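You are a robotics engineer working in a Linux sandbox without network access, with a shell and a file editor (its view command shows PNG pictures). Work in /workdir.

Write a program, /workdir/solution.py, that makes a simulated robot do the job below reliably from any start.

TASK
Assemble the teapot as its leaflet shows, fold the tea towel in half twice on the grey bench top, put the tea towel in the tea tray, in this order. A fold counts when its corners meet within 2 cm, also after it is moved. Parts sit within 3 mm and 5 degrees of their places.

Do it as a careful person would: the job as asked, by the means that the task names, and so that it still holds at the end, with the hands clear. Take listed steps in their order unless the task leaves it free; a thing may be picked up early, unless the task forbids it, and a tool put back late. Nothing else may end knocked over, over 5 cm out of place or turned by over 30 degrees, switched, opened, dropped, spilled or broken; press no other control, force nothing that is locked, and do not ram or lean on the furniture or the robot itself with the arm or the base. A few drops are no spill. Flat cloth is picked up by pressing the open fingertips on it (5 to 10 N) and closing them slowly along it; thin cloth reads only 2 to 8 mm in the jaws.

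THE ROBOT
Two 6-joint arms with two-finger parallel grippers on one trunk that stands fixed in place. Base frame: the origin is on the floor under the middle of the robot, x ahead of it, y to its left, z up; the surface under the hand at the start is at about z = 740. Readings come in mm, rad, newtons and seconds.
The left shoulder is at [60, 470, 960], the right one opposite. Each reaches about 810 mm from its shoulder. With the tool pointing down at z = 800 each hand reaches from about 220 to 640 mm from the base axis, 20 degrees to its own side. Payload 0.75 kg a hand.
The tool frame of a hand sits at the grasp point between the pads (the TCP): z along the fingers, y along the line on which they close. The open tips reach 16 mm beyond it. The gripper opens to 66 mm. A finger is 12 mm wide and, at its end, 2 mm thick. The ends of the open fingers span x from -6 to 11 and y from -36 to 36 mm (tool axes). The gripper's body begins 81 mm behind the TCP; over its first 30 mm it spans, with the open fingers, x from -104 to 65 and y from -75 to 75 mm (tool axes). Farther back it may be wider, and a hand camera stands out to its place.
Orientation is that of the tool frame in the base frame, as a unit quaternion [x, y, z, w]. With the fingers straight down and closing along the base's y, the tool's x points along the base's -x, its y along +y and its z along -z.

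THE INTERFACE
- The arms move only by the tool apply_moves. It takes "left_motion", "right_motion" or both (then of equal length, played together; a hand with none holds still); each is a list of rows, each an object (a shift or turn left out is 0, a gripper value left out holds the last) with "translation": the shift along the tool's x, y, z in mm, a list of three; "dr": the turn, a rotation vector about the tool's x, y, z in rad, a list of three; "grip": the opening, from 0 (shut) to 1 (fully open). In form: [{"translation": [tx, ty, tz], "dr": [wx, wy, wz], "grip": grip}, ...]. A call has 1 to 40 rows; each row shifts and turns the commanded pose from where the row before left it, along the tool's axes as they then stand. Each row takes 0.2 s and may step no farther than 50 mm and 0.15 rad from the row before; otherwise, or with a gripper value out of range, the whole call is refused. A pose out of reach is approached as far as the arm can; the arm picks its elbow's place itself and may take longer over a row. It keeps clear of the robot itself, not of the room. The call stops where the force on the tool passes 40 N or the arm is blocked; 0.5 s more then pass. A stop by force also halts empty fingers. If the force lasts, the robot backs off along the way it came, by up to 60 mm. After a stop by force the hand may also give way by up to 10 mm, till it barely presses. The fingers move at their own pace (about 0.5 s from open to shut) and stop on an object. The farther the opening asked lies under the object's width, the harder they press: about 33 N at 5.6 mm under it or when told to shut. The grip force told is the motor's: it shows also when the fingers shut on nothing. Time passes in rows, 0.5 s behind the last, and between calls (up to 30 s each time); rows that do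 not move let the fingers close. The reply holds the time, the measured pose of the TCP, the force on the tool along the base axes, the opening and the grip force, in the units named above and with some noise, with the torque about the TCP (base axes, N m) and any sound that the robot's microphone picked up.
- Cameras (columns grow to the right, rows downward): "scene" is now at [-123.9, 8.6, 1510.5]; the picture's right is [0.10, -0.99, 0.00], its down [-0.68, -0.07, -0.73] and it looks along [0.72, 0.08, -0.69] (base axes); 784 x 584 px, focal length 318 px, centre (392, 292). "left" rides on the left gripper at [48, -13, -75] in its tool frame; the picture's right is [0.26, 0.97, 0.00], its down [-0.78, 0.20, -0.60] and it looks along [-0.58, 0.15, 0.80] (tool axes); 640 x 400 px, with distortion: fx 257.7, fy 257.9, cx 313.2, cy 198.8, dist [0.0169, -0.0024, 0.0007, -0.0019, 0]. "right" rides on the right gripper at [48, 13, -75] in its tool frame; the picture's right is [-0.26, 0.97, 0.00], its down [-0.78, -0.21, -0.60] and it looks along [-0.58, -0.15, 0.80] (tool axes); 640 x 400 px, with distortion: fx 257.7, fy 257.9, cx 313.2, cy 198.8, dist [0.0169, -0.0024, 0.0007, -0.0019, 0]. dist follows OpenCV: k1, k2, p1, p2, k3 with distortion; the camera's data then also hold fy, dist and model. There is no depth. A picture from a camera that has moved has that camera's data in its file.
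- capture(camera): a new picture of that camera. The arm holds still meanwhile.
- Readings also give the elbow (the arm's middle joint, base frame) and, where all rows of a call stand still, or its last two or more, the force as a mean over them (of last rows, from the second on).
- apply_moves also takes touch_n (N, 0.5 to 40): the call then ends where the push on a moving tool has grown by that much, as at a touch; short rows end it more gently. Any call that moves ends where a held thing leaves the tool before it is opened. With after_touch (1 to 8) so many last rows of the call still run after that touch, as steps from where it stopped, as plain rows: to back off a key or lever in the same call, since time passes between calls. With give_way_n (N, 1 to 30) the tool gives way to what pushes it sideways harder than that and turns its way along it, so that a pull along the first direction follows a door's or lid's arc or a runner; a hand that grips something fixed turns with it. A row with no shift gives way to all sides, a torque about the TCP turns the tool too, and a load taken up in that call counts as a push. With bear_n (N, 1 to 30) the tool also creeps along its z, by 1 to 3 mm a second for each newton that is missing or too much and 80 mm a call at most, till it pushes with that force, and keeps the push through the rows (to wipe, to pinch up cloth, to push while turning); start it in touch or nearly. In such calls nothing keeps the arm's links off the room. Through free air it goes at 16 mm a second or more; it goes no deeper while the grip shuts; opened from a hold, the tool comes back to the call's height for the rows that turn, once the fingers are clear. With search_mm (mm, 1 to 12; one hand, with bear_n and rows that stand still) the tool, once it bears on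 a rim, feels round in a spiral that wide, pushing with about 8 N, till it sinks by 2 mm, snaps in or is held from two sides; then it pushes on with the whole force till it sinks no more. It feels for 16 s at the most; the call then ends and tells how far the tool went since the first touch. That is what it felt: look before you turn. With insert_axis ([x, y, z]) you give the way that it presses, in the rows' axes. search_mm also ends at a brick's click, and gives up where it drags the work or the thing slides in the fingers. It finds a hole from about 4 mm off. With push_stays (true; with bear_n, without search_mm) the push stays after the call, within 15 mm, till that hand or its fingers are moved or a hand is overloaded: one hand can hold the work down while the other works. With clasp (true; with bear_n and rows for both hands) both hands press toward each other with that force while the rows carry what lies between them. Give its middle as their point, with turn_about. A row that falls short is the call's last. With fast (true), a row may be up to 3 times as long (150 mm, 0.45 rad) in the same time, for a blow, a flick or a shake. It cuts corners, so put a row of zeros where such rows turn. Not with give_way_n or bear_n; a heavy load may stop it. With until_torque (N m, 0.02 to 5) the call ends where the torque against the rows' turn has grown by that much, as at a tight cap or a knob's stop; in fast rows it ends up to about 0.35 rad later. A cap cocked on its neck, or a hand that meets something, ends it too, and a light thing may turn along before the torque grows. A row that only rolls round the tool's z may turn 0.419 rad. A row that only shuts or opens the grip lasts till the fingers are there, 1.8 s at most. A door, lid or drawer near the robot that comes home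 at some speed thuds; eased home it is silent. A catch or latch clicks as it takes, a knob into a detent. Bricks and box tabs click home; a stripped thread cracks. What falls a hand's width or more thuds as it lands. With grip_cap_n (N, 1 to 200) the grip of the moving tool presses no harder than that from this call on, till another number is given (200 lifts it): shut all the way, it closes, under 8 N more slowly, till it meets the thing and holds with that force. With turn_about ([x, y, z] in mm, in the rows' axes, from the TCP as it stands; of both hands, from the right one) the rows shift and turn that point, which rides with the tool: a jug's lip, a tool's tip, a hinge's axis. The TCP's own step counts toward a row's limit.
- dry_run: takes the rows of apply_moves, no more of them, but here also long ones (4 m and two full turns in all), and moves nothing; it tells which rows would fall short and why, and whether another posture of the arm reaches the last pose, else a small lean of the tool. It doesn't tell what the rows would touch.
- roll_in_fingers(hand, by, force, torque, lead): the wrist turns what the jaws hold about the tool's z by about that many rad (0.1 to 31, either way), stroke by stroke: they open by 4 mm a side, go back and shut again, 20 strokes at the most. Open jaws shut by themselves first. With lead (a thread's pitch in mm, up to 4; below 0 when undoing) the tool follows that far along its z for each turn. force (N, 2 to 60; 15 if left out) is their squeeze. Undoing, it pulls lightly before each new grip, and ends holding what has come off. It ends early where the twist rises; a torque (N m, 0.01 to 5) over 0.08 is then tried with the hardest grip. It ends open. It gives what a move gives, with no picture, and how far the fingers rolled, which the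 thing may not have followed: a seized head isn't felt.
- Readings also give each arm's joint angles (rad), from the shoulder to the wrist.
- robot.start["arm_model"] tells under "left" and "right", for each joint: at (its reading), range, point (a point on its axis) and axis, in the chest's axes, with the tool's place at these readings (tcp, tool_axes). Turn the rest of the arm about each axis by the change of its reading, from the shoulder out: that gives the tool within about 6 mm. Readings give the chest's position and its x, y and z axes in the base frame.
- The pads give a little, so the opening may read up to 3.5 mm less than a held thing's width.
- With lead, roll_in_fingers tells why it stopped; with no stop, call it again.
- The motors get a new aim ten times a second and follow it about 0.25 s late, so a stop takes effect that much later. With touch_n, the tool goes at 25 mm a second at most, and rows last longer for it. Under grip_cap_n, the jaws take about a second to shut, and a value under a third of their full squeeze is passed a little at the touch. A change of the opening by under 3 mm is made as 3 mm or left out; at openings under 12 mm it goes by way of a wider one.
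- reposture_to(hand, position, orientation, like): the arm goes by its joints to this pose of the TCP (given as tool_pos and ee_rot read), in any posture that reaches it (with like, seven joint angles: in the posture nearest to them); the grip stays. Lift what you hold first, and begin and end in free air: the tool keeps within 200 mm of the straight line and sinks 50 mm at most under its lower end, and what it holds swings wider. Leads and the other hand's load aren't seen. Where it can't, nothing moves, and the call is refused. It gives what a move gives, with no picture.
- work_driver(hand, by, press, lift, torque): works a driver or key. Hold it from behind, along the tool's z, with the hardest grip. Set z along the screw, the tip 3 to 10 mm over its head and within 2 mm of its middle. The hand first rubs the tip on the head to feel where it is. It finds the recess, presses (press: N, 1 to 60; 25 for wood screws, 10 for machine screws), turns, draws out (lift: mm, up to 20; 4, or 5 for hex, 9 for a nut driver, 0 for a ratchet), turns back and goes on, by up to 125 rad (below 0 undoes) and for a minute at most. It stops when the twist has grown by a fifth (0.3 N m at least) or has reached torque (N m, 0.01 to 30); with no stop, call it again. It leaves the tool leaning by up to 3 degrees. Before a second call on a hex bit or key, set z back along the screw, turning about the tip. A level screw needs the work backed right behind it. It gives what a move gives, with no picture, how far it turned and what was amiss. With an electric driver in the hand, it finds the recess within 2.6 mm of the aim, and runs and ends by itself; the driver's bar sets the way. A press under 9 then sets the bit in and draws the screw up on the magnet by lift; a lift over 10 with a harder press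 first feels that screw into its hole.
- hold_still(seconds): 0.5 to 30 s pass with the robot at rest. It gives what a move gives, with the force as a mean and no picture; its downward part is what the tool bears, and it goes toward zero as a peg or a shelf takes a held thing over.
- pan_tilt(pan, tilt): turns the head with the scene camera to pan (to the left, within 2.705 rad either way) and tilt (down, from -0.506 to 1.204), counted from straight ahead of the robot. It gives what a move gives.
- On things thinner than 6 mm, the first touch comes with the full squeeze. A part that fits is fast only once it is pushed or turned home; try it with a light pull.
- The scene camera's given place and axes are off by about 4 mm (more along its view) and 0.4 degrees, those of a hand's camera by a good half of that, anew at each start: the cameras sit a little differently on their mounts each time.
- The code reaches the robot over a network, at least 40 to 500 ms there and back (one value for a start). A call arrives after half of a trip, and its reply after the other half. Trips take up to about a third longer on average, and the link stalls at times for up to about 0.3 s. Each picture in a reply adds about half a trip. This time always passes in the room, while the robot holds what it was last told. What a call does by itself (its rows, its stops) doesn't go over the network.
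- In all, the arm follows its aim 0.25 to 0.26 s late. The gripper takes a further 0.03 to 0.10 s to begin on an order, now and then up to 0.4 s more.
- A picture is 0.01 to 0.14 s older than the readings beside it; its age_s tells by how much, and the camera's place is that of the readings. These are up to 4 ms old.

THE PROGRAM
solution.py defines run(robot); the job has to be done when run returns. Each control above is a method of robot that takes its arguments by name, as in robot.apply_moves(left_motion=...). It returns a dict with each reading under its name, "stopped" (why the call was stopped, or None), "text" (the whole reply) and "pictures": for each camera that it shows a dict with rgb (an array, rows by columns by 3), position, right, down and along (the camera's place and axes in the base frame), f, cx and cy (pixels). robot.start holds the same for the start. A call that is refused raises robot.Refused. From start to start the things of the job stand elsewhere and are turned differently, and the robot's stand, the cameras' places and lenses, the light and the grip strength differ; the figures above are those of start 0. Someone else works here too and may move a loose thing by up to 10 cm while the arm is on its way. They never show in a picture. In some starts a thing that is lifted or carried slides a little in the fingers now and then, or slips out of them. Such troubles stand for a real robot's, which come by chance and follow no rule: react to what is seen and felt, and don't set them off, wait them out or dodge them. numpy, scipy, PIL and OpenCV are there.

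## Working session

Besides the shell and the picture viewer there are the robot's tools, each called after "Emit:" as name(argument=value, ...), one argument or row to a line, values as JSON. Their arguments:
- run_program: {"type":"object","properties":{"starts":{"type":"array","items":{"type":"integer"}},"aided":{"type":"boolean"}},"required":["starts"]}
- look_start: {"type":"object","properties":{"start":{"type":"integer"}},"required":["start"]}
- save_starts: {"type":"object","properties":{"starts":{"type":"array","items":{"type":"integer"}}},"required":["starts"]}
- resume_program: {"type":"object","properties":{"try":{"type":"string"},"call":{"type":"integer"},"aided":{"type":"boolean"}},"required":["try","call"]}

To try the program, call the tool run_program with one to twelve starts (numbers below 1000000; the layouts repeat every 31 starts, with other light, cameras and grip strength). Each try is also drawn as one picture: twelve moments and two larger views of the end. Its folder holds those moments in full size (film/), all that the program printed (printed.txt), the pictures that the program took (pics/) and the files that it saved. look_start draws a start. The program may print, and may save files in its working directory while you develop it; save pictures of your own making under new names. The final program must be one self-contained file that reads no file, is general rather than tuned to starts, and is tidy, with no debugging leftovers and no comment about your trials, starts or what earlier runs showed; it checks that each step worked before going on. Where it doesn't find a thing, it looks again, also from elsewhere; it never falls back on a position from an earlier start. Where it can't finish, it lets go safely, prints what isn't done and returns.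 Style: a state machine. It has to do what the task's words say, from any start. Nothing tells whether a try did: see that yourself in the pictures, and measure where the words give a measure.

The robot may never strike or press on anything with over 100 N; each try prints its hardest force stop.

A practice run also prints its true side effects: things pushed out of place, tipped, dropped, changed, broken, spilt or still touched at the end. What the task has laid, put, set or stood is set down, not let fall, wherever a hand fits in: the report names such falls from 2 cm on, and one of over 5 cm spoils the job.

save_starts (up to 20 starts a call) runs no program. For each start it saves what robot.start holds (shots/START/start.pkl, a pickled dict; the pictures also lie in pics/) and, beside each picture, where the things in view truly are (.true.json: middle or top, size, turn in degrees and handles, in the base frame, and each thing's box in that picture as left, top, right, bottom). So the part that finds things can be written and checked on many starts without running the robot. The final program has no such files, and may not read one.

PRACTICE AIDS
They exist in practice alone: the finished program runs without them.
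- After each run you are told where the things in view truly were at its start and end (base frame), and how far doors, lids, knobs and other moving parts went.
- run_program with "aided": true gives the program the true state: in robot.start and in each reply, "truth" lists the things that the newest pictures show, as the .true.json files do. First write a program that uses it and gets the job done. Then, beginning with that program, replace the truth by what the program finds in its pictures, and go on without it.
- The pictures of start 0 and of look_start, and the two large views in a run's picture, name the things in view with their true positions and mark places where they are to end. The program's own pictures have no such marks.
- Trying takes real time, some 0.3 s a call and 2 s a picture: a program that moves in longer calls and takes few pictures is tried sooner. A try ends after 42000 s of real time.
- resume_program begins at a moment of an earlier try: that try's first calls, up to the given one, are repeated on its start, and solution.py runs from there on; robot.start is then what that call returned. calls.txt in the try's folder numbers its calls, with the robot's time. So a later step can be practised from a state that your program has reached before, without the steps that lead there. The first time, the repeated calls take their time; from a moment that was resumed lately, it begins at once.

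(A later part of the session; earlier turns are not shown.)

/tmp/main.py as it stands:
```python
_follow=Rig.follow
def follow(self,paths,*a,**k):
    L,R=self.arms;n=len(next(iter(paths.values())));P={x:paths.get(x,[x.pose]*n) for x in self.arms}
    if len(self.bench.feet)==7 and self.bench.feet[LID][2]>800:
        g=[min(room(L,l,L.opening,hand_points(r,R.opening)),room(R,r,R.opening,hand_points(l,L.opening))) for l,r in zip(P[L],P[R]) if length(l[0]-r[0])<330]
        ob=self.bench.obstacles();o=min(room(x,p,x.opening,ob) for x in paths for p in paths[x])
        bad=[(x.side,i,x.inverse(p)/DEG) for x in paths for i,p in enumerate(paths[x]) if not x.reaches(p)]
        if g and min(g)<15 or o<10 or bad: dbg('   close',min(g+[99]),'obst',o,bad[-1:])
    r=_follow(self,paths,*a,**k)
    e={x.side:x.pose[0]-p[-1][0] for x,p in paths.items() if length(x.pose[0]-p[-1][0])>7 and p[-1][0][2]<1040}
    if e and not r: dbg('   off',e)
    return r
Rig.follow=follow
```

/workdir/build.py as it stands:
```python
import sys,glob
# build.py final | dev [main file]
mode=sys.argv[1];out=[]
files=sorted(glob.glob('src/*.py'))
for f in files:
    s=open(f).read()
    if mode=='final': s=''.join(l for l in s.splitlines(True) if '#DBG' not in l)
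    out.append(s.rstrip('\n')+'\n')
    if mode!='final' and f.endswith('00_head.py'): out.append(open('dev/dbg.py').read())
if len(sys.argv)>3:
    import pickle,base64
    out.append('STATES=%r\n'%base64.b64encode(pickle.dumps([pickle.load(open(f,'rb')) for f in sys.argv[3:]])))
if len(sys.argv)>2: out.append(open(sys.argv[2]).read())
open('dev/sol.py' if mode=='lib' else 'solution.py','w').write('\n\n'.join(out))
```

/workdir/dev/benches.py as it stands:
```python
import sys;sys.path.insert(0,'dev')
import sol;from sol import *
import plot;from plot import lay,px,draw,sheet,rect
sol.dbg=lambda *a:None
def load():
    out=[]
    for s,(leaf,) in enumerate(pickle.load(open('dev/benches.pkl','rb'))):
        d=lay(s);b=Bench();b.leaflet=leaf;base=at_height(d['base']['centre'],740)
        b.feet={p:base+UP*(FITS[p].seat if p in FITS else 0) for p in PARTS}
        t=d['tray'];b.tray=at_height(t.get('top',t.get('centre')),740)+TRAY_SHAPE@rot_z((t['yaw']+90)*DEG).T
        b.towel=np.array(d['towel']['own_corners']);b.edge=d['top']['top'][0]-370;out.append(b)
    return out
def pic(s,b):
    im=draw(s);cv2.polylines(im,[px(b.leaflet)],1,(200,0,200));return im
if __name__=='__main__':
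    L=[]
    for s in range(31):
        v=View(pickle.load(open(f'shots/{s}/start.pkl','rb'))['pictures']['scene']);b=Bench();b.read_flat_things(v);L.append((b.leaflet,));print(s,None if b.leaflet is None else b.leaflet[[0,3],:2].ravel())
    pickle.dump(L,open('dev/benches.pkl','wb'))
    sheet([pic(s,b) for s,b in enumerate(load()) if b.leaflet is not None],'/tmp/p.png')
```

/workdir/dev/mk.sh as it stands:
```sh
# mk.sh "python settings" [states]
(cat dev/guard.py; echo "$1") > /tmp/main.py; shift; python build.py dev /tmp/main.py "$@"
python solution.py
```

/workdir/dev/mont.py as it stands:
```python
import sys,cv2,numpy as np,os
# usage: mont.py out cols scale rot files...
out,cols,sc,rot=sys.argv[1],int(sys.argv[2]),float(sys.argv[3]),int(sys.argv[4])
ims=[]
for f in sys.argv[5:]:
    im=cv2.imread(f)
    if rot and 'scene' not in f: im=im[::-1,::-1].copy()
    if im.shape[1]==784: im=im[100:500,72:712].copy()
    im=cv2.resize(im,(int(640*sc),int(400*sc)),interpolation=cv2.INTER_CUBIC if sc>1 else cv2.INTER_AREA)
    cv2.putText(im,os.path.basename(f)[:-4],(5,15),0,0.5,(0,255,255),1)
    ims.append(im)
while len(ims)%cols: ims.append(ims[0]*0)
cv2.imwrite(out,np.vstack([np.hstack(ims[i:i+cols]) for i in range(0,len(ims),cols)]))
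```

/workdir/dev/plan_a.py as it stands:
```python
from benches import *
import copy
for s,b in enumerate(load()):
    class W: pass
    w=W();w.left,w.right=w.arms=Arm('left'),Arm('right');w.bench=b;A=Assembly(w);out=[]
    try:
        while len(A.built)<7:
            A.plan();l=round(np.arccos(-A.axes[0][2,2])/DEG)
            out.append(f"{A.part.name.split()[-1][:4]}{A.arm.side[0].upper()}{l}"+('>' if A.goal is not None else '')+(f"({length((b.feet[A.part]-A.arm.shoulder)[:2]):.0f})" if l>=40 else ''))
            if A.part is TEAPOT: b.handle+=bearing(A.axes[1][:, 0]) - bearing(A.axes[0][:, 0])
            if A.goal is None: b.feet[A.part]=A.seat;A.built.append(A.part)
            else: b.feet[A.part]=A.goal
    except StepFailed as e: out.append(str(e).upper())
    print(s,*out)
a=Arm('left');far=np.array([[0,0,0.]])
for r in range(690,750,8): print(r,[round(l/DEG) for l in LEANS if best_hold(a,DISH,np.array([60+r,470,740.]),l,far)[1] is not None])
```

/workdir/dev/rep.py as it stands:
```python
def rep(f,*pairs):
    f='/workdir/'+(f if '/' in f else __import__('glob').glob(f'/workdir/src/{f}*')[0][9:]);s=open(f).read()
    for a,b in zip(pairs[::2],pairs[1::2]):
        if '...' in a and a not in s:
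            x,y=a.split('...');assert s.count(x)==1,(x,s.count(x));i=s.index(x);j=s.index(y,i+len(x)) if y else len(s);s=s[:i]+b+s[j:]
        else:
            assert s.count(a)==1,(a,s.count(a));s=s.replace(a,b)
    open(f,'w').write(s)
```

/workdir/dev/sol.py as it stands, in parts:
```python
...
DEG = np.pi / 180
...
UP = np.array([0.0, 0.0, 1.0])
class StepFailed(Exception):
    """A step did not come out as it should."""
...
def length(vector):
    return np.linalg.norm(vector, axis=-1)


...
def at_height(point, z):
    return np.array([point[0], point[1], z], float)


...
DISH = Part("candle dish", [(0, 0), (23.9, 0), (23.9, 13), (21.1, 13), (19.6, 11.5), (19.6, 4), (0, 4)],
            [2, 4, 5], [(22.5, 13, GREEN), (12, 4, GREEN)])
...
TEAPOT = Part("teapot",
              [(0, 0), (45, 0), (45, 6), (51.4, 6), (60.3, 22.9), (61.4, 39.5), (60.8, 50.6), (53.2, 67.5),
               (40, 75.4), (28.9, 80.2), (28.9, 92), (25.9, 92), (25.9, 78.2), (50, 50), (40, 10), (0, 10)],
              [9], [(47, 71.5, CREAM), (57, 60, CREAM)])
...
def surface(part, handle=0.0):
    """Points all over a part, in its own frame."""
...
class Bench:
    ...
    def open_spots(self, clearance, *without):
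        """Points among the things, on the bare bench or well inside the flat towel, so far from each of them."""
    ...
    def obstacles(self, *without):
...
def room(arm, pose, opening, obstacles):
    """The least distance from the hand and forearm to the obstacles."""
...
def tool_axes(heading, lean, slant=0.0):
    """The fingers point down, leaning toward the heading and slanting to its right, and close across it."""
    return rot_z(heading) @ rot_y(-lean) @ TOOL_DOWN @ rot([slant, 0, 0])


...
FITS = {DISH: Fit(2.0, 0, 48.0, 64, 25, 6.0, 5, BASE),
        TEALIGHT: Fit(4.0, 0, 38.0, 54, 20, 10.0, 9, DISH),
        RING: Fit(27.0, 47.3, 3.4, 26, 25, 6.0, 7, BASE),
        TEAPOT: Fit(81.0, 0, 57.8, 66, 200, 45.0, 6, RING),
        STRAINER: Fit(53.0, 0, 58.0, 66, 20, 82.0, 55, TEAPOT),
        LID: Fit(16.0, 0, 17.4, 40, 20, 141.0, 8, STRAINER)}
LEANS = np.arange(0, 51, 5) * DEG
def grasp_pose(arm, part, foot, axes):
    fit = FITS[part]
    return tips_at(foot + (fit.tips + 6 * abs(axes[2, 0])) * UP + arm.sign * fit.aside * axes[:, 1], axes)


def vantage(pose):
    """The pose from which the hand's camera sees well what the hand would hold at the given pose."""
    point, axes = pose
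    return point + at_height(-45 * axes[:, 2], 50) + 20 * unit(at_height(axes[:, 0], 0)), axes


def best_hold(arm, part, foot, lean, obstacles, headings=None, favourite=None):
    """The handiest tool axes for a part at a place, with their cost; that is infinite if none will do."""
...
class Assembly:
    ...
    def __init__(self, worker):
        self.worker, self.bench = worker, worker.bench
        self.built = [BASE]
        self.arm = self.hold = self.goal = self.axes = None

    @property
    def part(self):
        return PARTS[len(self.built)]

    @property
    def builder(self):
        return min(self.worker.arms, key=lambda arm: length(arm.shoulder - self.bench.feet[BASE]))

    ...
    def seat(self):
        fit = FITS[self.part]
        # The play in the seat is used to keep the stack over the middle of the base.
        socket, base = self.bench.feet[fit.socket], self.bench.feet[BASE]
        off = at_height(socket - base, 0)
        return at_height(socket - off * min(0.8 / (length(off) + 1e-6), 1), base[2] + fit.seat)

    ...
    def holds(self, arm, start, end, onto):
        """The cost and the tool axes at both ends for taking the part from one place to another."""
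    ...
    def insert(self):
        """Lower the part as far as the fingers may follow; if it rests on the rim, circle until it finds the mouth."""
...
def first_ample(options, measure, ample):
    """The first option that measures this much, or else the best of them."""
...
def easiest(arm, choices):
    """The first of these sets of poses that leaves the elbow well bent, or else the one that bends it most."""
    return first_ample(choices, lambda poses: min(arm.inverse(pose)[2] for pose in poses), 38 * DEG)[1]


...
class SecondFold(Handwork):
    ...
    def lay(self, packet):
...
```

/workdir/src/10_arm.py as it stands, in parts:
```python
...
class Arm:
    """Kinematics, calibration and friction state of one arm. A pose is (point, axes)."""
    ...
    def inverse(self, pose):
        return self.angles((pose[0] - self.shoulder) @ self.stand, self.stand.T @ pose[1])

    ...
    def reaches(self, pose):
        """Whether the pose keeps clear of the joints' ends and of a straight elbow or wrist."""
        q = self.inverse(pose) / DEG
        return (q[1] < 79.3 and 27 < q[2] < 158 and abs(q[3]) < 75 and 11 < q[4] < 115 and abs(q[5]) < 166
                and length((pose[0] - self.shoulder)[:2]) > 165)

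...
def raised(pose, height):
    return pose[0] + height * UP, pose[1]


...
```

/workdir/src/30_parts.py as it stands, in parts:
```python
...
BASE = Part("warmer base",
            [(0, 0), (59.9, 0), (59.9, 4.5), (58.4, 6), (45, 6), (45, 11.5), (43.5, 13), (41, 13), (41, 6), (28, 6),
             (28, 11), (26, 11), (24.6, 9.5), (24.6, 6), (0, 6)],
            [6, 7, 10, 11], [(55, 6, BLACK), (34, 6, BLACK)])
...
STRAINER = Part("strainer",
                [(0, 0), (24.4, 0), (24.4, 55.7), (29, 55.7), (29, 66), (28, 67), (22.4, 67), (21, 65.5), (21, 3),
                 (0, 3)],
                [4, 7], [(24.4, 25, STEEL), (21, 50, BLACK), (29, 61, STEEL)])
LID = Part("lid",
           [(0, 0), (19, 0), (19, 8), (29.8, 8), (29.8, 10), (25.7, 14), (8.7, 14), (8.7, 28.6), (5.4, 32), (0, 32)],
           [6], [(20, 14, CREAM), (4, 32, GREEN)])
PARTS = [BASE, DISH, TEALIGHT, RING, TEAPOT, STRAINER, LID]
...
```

```bash
cd /workdir && sed -i "s/^    class W: pass/    d=lay(s);b.feet={p:at_height(d[p.name.split()[-1]]['centre'],740) for p in PARTS};b.handle=d['teapot']['yaw']*DEG\n    class W: pass/" dev/plan_a.py && python dev/plan_a.py
```

```text
0 dishR40>(707) dishL0 tealR20> tealL0 ringL0 teapL0 straL0 lidL30
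1 dishR35> dishL0 tealR15> tealL0 ringL0 teapL0 straL0 lidR10> lidL0
2 dishL30 tealR40>(708) tealL0 ringL0 teapL0 straL0 lidR30> lidL0
3 dishR25> dishL0 tealR0> tealL0 ringL0 teapL0 straL10 lidR0> lidL0
4 dishR5> dishL0 tealR35> tealL0 ringL0 teapL0 straL0 lidR0> lidL0
5 dishR15> dishL0 tealR15> tealL0 ringL0 teapL0 straL0 lidR10> lidL0
6 dishL5 tealR25> tealL0 ringL0 teapL0 straL0 lidR35> lidL0
7 dishR10> dishL0 tealR20> tealL0 ringL0 teapL0 straL25 lidR35> lidL0
8 dishR30> dishL0 tealR20> tealL0 ringL0 teapL0 straL0 lidR0> lidL0
9 dishR10> dishL0 tealR10> tealL0 ringL0 teapL0 straL0 lidR10> lidL0
10 dishR25> dishL0 tealR0> tealL0 ringL0 teapL0 straL45>(590) straL10 lidR0> lidL0
11 dishR20> dishL0 tealL20 ringL0 teapL0 straL0 lidR20> lidL0
12 dishL40(713) tealR25> tealL0 ringL0 teapL0 straL0 lidR10> lidL0
13 dishR5> dishL0 tealR15> tealL0 ringL0 teapL0 straL0 lidR5> lidL0
14 dishR30> dishL0 tealR35> tealL0 ringL0 teapL5 straL10 lidR10> lidL5
15 dishR10> dishL0 tealR0> tealL0 ringL0 teapL0 straL0 lidR0> lidL0
16 dishR25> dishL0 tealR10> tealL0 ringL0 teapL0 straL0 lidR5> lidL0
17 dishR35> dishL0 tealR35> tealL0 ringL0 teapL0 straL5 lidR5> lidL5
18 dishR0> dishL0 tealR10> tealL0 ringL0 teapL0 straL0 lidR40>(711) lidL0
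19 dishR25> dishL0 tealR5> tealL0 ringL0 teapL0 straL0 lidR30> lidL0
20 dishR0> dishL0 tealR10> tealL0 ringL0 teapL0 NO HAND CAN TAKE THE STRAINER TO ITS PLACE
21 dishR25> dishL0 tealL30 ringL0 teapL0 straL0 lidR30> lidL0
22 dishR10> dishL0 tealR20> tealL0 ringL0 teapL0 straL0 lidR35> lidL0
23 dishR0> dishL0 tealR20> tealL0 ringL0 teapL0 straL0 lidR10> lidL0
24 dishR5> dishL0 tealR5> tealL0 ringL0 teapL0 straL0 lidR20> lidL0
25 dishR10> dishL0 tealR10> tealL0 ringL0 teapL0 straL0 lidR20> lidL0
26 dishL5 tealR20> tealL0 ringL0 teapL0 straL0 lidR25> lidL0
27 dishR15> dishL0 tealR15> tealL0 ringL0 teapL0 straL0 lidR30> lidL0
28 dishR35> dishL0 tealR0> tealL0 ringL0 teapL0 straL0 lidR25> lidL0
29 dishL40(707) tealR0> tealL0 ringL0 teapL0 straL0 lidR40>(720) lidL0
30 dishR30> dishL0 tealR15> tealL0 ringL0 teapL0 straL0 lidR20> lidL0
690 [30, 35, 40, 45, 50]
698 [35, 40, 45, 50]
706 [35, 40, 45, 50]
714 [40, 45, 50]
722 [45, 50]
730 []
738 []
746 []
```

```bash
cd /workdir && cat > dev/a2.py <<'E'
from benches import *
B=load();ims=[]
for s in (7,10,20):
    b=B[s];d=lay(s);f0=dict(b.feet)
    b.feet={p:(f0[p] if p not in (STRAINER,LID) else at_height(d[p.name.split()[-1]]['centre'],740)) for p in PARTS};b.handle=np.pi
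    print(s,b.feet[BASE],b.feet[STRAINER],b.leaflet[[0,3],:2].ravel())
    a=Arm('left');ob=b.obstacles(STRAINER)
    for h in (0,np.pi):
      b.handle=h;ob=b.obstacles(STRAINER)
      for l in (0,10,20,30,40):
        o=[]
        for hd in range(-165,105,30):
            p=grasp_pose(a,STRAINER,b.feet[STRAINER],tool_axes(hd*DEG,l*DEG));o.append(f"{room(a,p,66,ob):.0f}/{room(a,vantage(p),66,ob):.0f}"+('' if a.reaches(p) and a.reaches(vantage(p)) and a.reaches(raised(p,75)) else 'x'))
        print('  ',round(h),l,*o)
E
python dev/a2.py; python dev/mont.py /tmp/m.png 2 0.9 0 shots/10/pics/*scene.png shots/20/pics/*scene.png; grep -n "^STRAINER\|^TEAPOT\|^LID\|^RING\|^BASE" -A3 src/30_parts.py | cut -c1-200
```

```text
7 [484. 335. 740.] [662. 213. 740.] [731.  72. 738. 492.]
   0 0 64/69x 47/56x 41/56x 37/64x 44/78x 37/75x 36/75x 44/76x 37/63x
   0 10 49/47x 44/46x 37/53x 43/70x 50/73x 63/66x 63/74x 49/88x 43/69x
   0 20 33/23x 39/38x 34/48x 45/55x 51/51x 64/55x 65/72x 54/94x 45/73x
   0 30 18/0x 31/25x 32/46x 34/39x 34/30 49/45 65/63 60/94x 47/77x
   0 40 0/0x 16/7x 30/40x 24/28 23/11 33/26 53/55 61/95x 46/76x
   3 0 64/69x 47/56x 41/56x 37/64x 44/78x 37/73x 36/70x 44/76x 37/63x
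   3 10 49/47x 44/46x 37/53x 43/58x 50/58x 63/61x 63/70x 49/83x 43/69x
   3 20 33/23x 39/38x 34/46x 44/38x 45/37x 56/46x 63/70x 54/92x 45/73x
   3 30 18/0x 31/25x 32/37x 34/22x 34/17 39/34 63/63 60/94x 47/77x
   3 40 0/0x 16/7x 30/33x 22/17 24/9 26/26 53/55 61/95x 46/76x
10 [452. 294. 740.] [619. 282. 740.] [719.4 -10.3 665.6 406.3]
   0 0 28/61x 5/41x 0/19x 10/12x 27/23x 25/44x 22/29x 19/9x 0/18x
   0 10 40/37x 18/42x 0/27x 0/12 20/12 8/36 8/19 9/6 0/20x
   0 20 26/14x 25/26x 0/36x 0/14 14/3 0/30 4/9 0/8 0/28x
   0 30 8/0x 16/7x 3/28x 0/19 1/0 0/13 4/4 0/12 0/37x
   0 40 0/0x 1/0x 9/22x 0/23 0/0 0/0x 0/0 0/14 2/44x
   3 0 27/54x 4/32x 0/6x 10/6x 11/17x 7/39x 6/22x 19/5x 0/6x
   3 10 39/37x 17/42x 0/17x 0/7 9/4 0/31 0/9 5/3 0/11x
   3 20 26/14x 28/26x 0/32x 0/9 6/0 0/28 0/5 0/3 0/23x
   3 30 8/0x 16/7x 10/28x 0/12 0/0 0/13 0/3 0/3 0/34x
   3 40 0/0x 1/0x 16/22x 0/20 0/0 0/0x 0/0 0/9 8/43x
20 [485. 288. 740.] [612. 244. 740.] [744.6 -17.5 715.4 401.5]
   0 0 0/18x 0/5x 5/0x 11/20x 17/27x 17/6x 0/2x 0/10x 0/29x
   0 10 0/29x 0/9x 0/0x 8/10x 9/22 8/0 0/2 0/18x 5/35x
   0 20 1/41x 0/17x 0/0x 4/1 2/15 0/0 0/3 0/17 5/39x
   0 30 9/38x 0/23x 0/0x 0/0 0/6 0/0 0/1 0/16 7/44x
   0 40 15/10x 0/30x 0/5x 0/0 0/0 0/0 0/0 0/14 11/48x
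   3 0 0/9x 0/0x 5/1x 6/21x 6/23x 10/2x 0/0x 0/9x 1/30x
   3 10 0/24x 0/2x 3/0x 0/15x 0/20 3/0 0/2 0/20x 5/35x
   3 20 5/38x 0/13x 0/0x 1/11 1/15 0/0 0/8 0/17 5/39x
   3 30 16/38x 0/22x 0/2x 0/7 0/6 0/0 0/1 0/16 7/44x
   3 40 27/10x 0/32x 0/9x 0/7 0/0 0/0 0/0 0/14 11/48x
59:BASE = Part("warmer base",
60-            [(0, 0), (59.9, 0), (59.9, 4.5), (58.4, 6), (45, 6), (45, 11.5), (43.5, 13), (41, 13), (41, 6), (28, 6),
61-             (28, 11), (26, 11), (24.6, 9.5), (24.6, 6), (0, 6)],
62-            [6, 7, 10, 11], [(55, 6, BLACK), (34, 6, BLACK)])
--
66:RING = Part("warmer ring", [(45.6, 1.5), (47, 0), (48.9, 0), (48.9, 45), (47.1, 45), (45.6, 43.5)],
67-            [3, 5], [(49, 22, STEEL), (45.5, 30, STEEL)])
68:TEAPOT = Part("teapot",
69-              [(0, 0), (45, 0), (45, 6), (51.4, 6), (60.3, 22.9), (61.4, 39.5), (60.8, 50.6), (53.2, 67.5),
70-               (40, 75.4), (28.9, 80.2), (28.9, 92), (25.9, 92), (25.9, 78.2), (50, 50), (40, 10), (0, 10)],
71-              [9], [(47, 71.5, CREAM), (57, 60, CREAM)])
72:STRAINER = Part("strainer",
73-                [(0, 0), (24.4, 0), (24.4, 55.7), (29, 55.7), (29, 66), (28, 67), (22.4, 67), (21, 65.5), (21, 3),
74-                 (0, 3)],
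75-                [4, 7], [(24.4, 25, STEEL), (21, 50, BLACK), (29, 61, STEEL)])
76:LID = Part("lid",
77-           [(0, 0), (19, 0), (19, 8), (29.8, 8), (29.8, 10), (25.7, 14), (8.7, 14), (8.7, 28.6), (5.4, 32), (0, 32)],
78-           [6], [(20, 14, CREAM), (4, 32, GREEN)])
79-PARTS = [BASE, DISH, TEALIGHT, RING, TEAPOT, STRAINER, LID]
```

View /tmp/m.png

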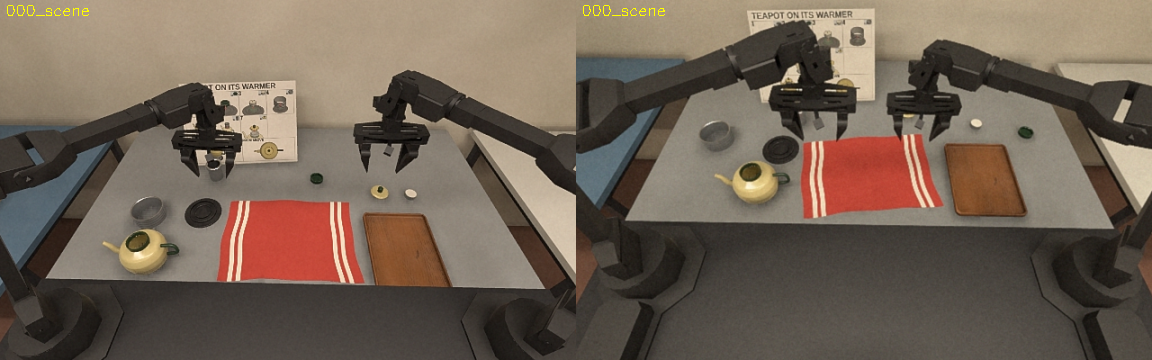

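```bash
cd /workdir && python - <<'E'
import sys; sys.path.insert(0,'dev')
from rep import rep
rep('75','''        self.arm = self.hold = self.goal = self.axes = None

    @property
    def part(self):
        return PARTS[len(self.built)]
''','''        self.part = DISH            # the part in hand, or about to be taken
        self.arm = None             # the arm that handles it
        self.axes = None            # the tool's axes for taking it and for putting it down
        self.hold = None            # its foot and axes in the tool frame
        self.goal = None            # where it is to stand, unless that is its seat
''','''        socket, base = self.bench.feet[fit.socket], self.bench.feet[BASE]
''','''        socket, base = self.bench.feet[fit.socket if fit.socket in self.built else BASE], self.bench.feet[BASE]
''','    def plan(self):...    def unseated_poses','''    def hemmed_in(self, part):
        """Whether the teapot, once it stands on the warmer, would leave the hand little room at this part."""
        foot, base = self.bench.feet[part], self.bench.feet[BASE]
        teapot = [base + FITS[TEAPOT].seat * UP + surface(TEAPOT, handle) for handle in (0, np.pi)]
        obstacles = np.concatenate([self.bench.obstacles(part, TEAPOT), *teapot])
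        return length(foot - base) < 220 and all(best_hold(self.builder, part, foot, lean, obstacles)[0] > 35
                                                 for lean in LEANS)

    def plan(self):
        """Choose the part, the arm and the hold: straight to the seat, or else to a spot that suits the builder."""
        bench, due = self.bench, PARTS[len(self.built)]
        self.part = next(filter(self.hemmed_in, (STRAINER, LID)), due) if due is TEAPOT else due
        self.arm, self.goal, foot, cost = self.builder, None, bench.feet[self.part], np.inf
        if self.part is due:
            cost, *self.axes = self.holds(self.arm, foot, self.seat, self.built)
            if cost < 100 or length(foot - self.seat) < 20 and cost < np.inf:
                return
        spots = [spot for spot in bench.open_spots(80, self.part)
                 if abs(spot[1]) < 250 and length(spot - bench.feet[BASE]) > 230]
        spots.sort(key=lambda spot: abs(length((spot - self.builder.shoulder)[:2]) - 520) + 0.1 * spot[0])
        giver = min(self.worker.arms, key=lambda arm: length(arm.shoulder - foot))
        for spot in spots:
            first, *axes = self.holds(giver, foot, spot, [])
            if first < cost and self.holds(self.builder, spot, self.seat, self.built)[0] < min(cost, 120):
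                self.arm, self.goal, self.axes = giver, spot, axes
                return
        if cost == np.inf:
            raise StepFailed(f"no hand can take the {self.part.name} to its place")

''')
E
python build.py lib; python dev/plan_a.py | awk '{print $1, $(NF-4), $(NF-3),$(NF-2),$(NF-1),$NF}' | egrep "stra.*>|NO|PLACE"; python dev/plan_a.py | grep -c lid; sed -i 's/^    try:$/    try:/' dev/plan_t.py; python dev/plan_t.py | sed 's/slide[^f]*//g' | cut -c1-150; sh dev/mk.sh ""
```

```text
1 ringL0 teapL0 straL0 lidR10> lidL0
2 ringL0 teapL0 straL0 lidR30> lidL0
3 straL5> teapL0 straL0 lidR0> lidL0
4 ringL0 teapL0 straL0 lidR0> lidL0
5 ringL0 teapL0 straL0 lidR10> lidL0
6 straL0> teapL0 straL0 lidR35> lidL0
7 ringL0 teapL0 straL25 lidR35> lidL0
8 ringL0 teapL0 straL0 lidR0> lidL0
9 ringL0 teapL0 straL0 lidR10> lidL0
10 straL5> teapL0 straL0 lidR0> lidL0
11 ringL0 teapL0 straL0 lidR20> lidL0
12 ringL0 teapL0 straL0 lidR10> lidL0
13 ringL0 teapL0 straL0 lidR5> lidL0
14 ringL0 teapL5 straL10 lidR10> lidL5
15 ringL0 teapL0 straL0 lidR0> lidL0
16 ringL0 teapL0 straL0 lidR5> lidL0
17 ringL0 teapL0 straL5 lidR5> lidL5
18 ringL0 teapL0 straL0 lidR40>(711) lidL0
19 ringL0 teapL0 straL0 lidR30> lidL0
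20 straL10> teapL0 straL0 lidR30> lidL0
21 ringL0 teapL0 straL0 lidR30> lidL0
22 ringL0 teapL0 straL0 lidR35> lidL0
23 ringL0 teapL0 straL0 lidR10> lidL0
24 ringL0 teapL0 straL0 lidR20> lidL0
25 ringL0 teapL0 straL0 lidR20> lidL0
26 ringL0 teapL0 straL0 lidR25> lidL0
27 ringL0 teapL0 straL0 lidR30> lidL0
28 ringL0 teapL0 straL0 lidR25> lidL0
29 ringL0 teapL0 straL0 lidR40>(720) lidL0
30 ringL0 teapL0 straL0 lidR20> lidL0
31
0 [(15, -15), (15, 10)] 31 strip place 32 [390. 126.] -90 36 fold place 21 [560.   1.] [370.  90.] -25 0 34 23 ft', 10), ('right', 10)] 10 [560.   1.]
1 [(15, -15), (15, 0)] 73 strip place 46 [370. 106.] -90 36 fold place 22 [558. -65.] [410.  20.] -30 -0 32 56 ft', 12), ('right', 12)] 12 [558. -65.]
2 [(15, -15), (15, 0)] 31 strip place 22 [390.  40.] -90 32 fold place 21 [558. -97.] [390.   0.] -30 -0 38 40 ft', 10), ('right', 10)] 10 [558. -97.]
3 fold place 16 [ 553. -114.] [390.   0.] -35 -0 25 39 ft', 10), ('right', 10)] 10 [ 553. -114.] -35 23 
4 [(15, -15), (15, 0)] 41 strip place 17 [ 330. -106.] -90 31 fold place 9 [562. -80.] [370. -10.] -20 0 -53 23 ft', 11), ('right', 11)] 11 [562. -80.
5 fold place 26 [ 553. -138.] [370. -10.] -35 -0 24 21 ft', 12), ('right', 12)] 12 [ 553. -138.] -35 19 
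6 fold place 26 [ 553. -114.] [390.   0.] -35 -0 41 39 ft', 9), ('right', 9)] 9 [ 553. -114.] -35 20 
7 fold place 21 [558. -75.] [410.  10.] -30 -0 36 59 ft', 12), ('right', 12)] 12 [558. -75.] -30 23 
8 [(15, -15), (15, 0)] 25 strip place 28 [390.  -4.] -76 37 fold place 26 [ 553. -114.] [390.   0.] -35 -0 73 39 ft', 9), ('right', 9)] 9 [ 553. -114.
9 [(15, -15), (15, 0)] 55 strip place 46 [410. -64.] -69 43 fold place 29 [ 547. -129.] [370.  20.] -40 0 23 21 ft', 8), ('right', 8)] 8 [ 547. -129.]
10 [(15, -15), (15, 0)] 25 strip place 21 [390.  -4.] -90 20 fold place 26 [ 553. -114.] [390.   0.] -35 -0 81 39 ft', 9), ('right', 9)] 9 [ 553. -114
11 [(15, -15), (15, 10)] 34 strip place 36 [330. 196.] -90 31 fold place 21 [560.   1.] [370.  90.] -25 0 19 23 ft', 13), ('right', 13)] 14 [560.   1.
12 fold place 21 [558. -75.] [410.  10.] -30 -0 38 59 ft', 12), ('right', 12)] 12 [558. -75.] -30 20 
13 [(15, -15), (15, 0)] 34 strip place 21 [390.  48.] -83 38 fold place 21 [558. -97.] [390.   0.] -30 -0 39 40 ft', 10), ('right', 10)] 10 [558. -97.
14 [(15, -15), (15, 0)] 22 strip place 27 [390.  -4.] -76 45 fold place 26 [ 553. -114.] [390.   0.] -35 -0 67 39 ft', 9), ('right', 9)] 9 [ 553. -114
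15 fold place 21 [558. -97.] [390.   0.] -30 -0 37 40 ft', 13), ('right', 13)] 13 [558. -97.] -30 14 
16 [(15, -15), (15, 0)] 13 strip place 16 [390.   4.] -76 44 fold place 26 [ 553. -114.] [390.   0.] -35 -0 74 39 ft', 10), ('right', 10)] 10 [ 553. -
17 [(15, -15), (15, 0)] 13 strip place 39 [390.  56.] -83 36 fold place 24 [558. -85.] [410.   0.] -30 -0 30 60 ft', 10), ('right', 10)] 10 [558. -85.
18 [(15, -15), (15, 0)] 37 strip place 16 [370.   7.] -83 34 fold place 26 [ 553. -114.] [390.   0.] -35 -0 68 39 ft', 10), ('right', 10)] 10 [ 553. -
19 fold place 16 [ 553. -138.] [370. -10.] -35 -0 48 21 ft', 8), ('right', 8)] 8 [ 553. -138.] -35 27 
20 [(15, -15), (15, 0)] 14 strip place 20 [390. -11.] -90 34 fold place 26 [ 553. -114.] [390.   0.] -35 -0 65 39 ft', 9), ('right', 9)] 9 [ 553. -114
21 [(15, -15), (15, 0)] 20 strip place 36 [370. 124.] -90 44 fold place 16 [558. -25.] [410.  60.] -30 -0 36 60 ft', 11), ('right', 11)] 11 [558. -25.
22 [(15, -15), (15, 0)] 16 strip place 18 [390. -26.] -76 45 fold place 26 [ 553. -114.] [390.   0.] -35 -0 38 39 ft', 9), ('right', 9)] 9 [ 553. -114
23 [(15, -15), (15, 0)] 34 strip place 19 [390.  -6.] -76 45 fold place 26 [ 553. -114.] [390.   0.] -35 -0 78 39 ft', 9), ('right', 9)] 9 [ 553. -114
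24 [(15, -15), (15, 0)] 60 strip place 43 [390.  20.] -76 43 fold place 26 [ 553. -114.] [390.   0.] -35 -0 42 39 ft', 10), ('right', 10)] 10 [ 553. -
25 [(15, -15), (15, 0)] 50 strip place 32 [370.  90.] -83 38 fold place 21 [558. -97.] [390.   0.] -30 -0 33 40 ft', 12), ('right', 12)] 12 [558. -97.
26 [(15, -15), (15, 0)] 42 strip place 41 [390.  64.] -83 38 fold place 21 [558. -97.] [390.   0.] -30 -0 39 40 ft', 11), ('right', 11)] 11 [558. -97.
27 fold place 15 [ 553. -114.] [390.   0.] -35 -0 54 39 ft', 10), ('right', 10)] 10 [ 553. -114.] -35 19 
28 fold place 25 [553. -60.] [410.  40.] -35 -0 31 35 ft', 13), ('right', 13)] 13 [553. -60.] -35 11 ft', 20)] 20 [364.  38.] -236 21 2.0s
29 [(15, -15), (15, 0)] 24 strip place 16 [430. -18.] -83 38 fold place 26 [ 553. -114.] [390.   0.] -35 -0 38 39 ft', 8), ('right', 8)] 8 [ 553. -114
30 [(15, -15), (15, 0)] 52 strip place 20 [390.  -6.] -76 45 fold place 26 [ 553. -114.] [390.   0.] -35 -0 93 39 ft', 9), ('right', 9)] 9 [ 553. -114awk: cmd. line:1: (FILENAME=- FNR=36) fatal: attempt to access field -1
```

```bash
cd /workdir && python - <<'E'
import sys; sys.path.insert(0,'dev')
from rep import rep
rep('82','def easiest(arm...def glide','','    def look_at(self','''    def easiest(self, arm, choices):
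        """The first of these sets of poses that leaves the elbow well bent and the hand free, or else the best."""
        obstacles = self.bench.obstacles()
        return first_ample(choices, lambda poses: min(
            min(arm.inverse(pose)[2] / DEG - 38, room(arm, pose, self.GAP, obstacles) - 16) for pose in poses), 0)[1]

    def look_at(self''','    SPREAD = 56\n','    GAP, SPREAD = 48, 56    # the jaws\' opening before a pinch, and while sliding\n')
rep('85','return easiest(self.worker.left','return self.easiest(self.worker.left','return easiest(self.worker.right','return self.easiest(self.worker.right',
'{left: easiest(left, lefts)[0], right: easiest(right, rights)[0]}','{left: self.easiest(left, lefts)[0], right: self.easiest(right, rights)[0]}',
'''lean * DEG, 48 * DEG))]
                 for lean in range(-5, 31, 5))''','''lean * DEG, tilt * DEG))]
                 for tilt in (48, 41) for lean in range(-5, 31, 5))''',
'''            pairs.append((abs''','''            if free > 5:
                pairs.append((abs''','GAP, LIFT = 48, 168','LIFT = 168','GAP, INSIDE = 48, 19','INSIDE = 19')
E
python build.py lib; python dev/plan_t.py | sed 's/^\([0-9]*\) .*fold place/\1/; s/slide.* \([0-9.]*s\)$/\1/' | cut -c1-90 | paste - - ; sh dev/mk.sh ""
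```

```text
0 21 [560.   1.] [370.  90.] -25 0 34 23 9.6s	1 22 [558. -65.] [410.  20.] -30 -0 32 56 1.9s
2 21 [558. -97.] [390.   0.] -30 -0 38 40 2.0s	3 25 [ 553. -124.] [390. -10.] -35 -0 33 40 1.9s
4 19 [ 560. -159.] [370. -70.] -25 0 28 23 10.7s	5 30 [ 547. -122.] [390.  10.] -40 0 32 39 3.0s
6 26 [ 553. -114.] [390.   0.] -35 -0 41 39 1.9s	7 21 [558. -75.] [410.  10.] -30 -0 36 59 2.0s
8 26 [ 553. -114.] [390.   0.] -35 -0 73 39 1.7s	9 24 [ 540. -120.] [390.  30.] -45 0 30 42 2.4s
10 26 [ 553. -114.] [390.   0.] -35 -0 81 39 2.0s	11 21 [560.   1.] [370.  90.] -25 0 19 23 8.0s
12 21 [558. -75.] [410.  10.] -30 -0 38 59 2.0s	13 21 [558. -97.] [390.   0.] -30 -0 39 40 2.1s
14 26 [ 553. -114.] [390.   0.] -35 -0 67 39 1.8s	15 21 [558. -97.] [390.   0.] -30 -0 37 40 2.3s
16 26 [ 553. -114.] [390.   0.] -35 -0 74 39 1.9s	17 24 [558. -85.] [410.   0.] -30 -0 30 60 1.9s
18 26 [ 553. -114.] [390.   0.] -35 -0 68 39 2.0s	19 25 [ 553. -124.] [390. -10.] -35 -0 36 40 2.1s
20 26 [ 553. -114.] [390.   0.] -35 -0 65 39 1.8s	21 16 [558. -25.] [410.  60.] -30 -0 36 60 1.7s
22 26 [ 553. -114.] [390.   0.] -35 -0 38 39 1.8s	23 26 [ 553. -114.] [390.   0.] -35 -0 78 39 1.7s
24 26 [ 553. -114.] [390.   0.] -35 -0 42 39 1.9s	25 21 [558. -97.] [390.   0.] -30 -0 33 40 2.0s
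26 21 [558. -97.] [390.   0.] -30 -0 39 40 2.0s	27 26 [ 553. -114.] [390.   0.] -35 -0 54 39 2.0s
28 25 [553. -60.] [410.  40.] -35 -0 31 35 1.8s	29 26 [ 553. -114.] [390.   0.] -35 -0 38 39 1.7s
30 26 [ 553. -114.] [390.   0.] -35 -0 93 39 1.7s	
```

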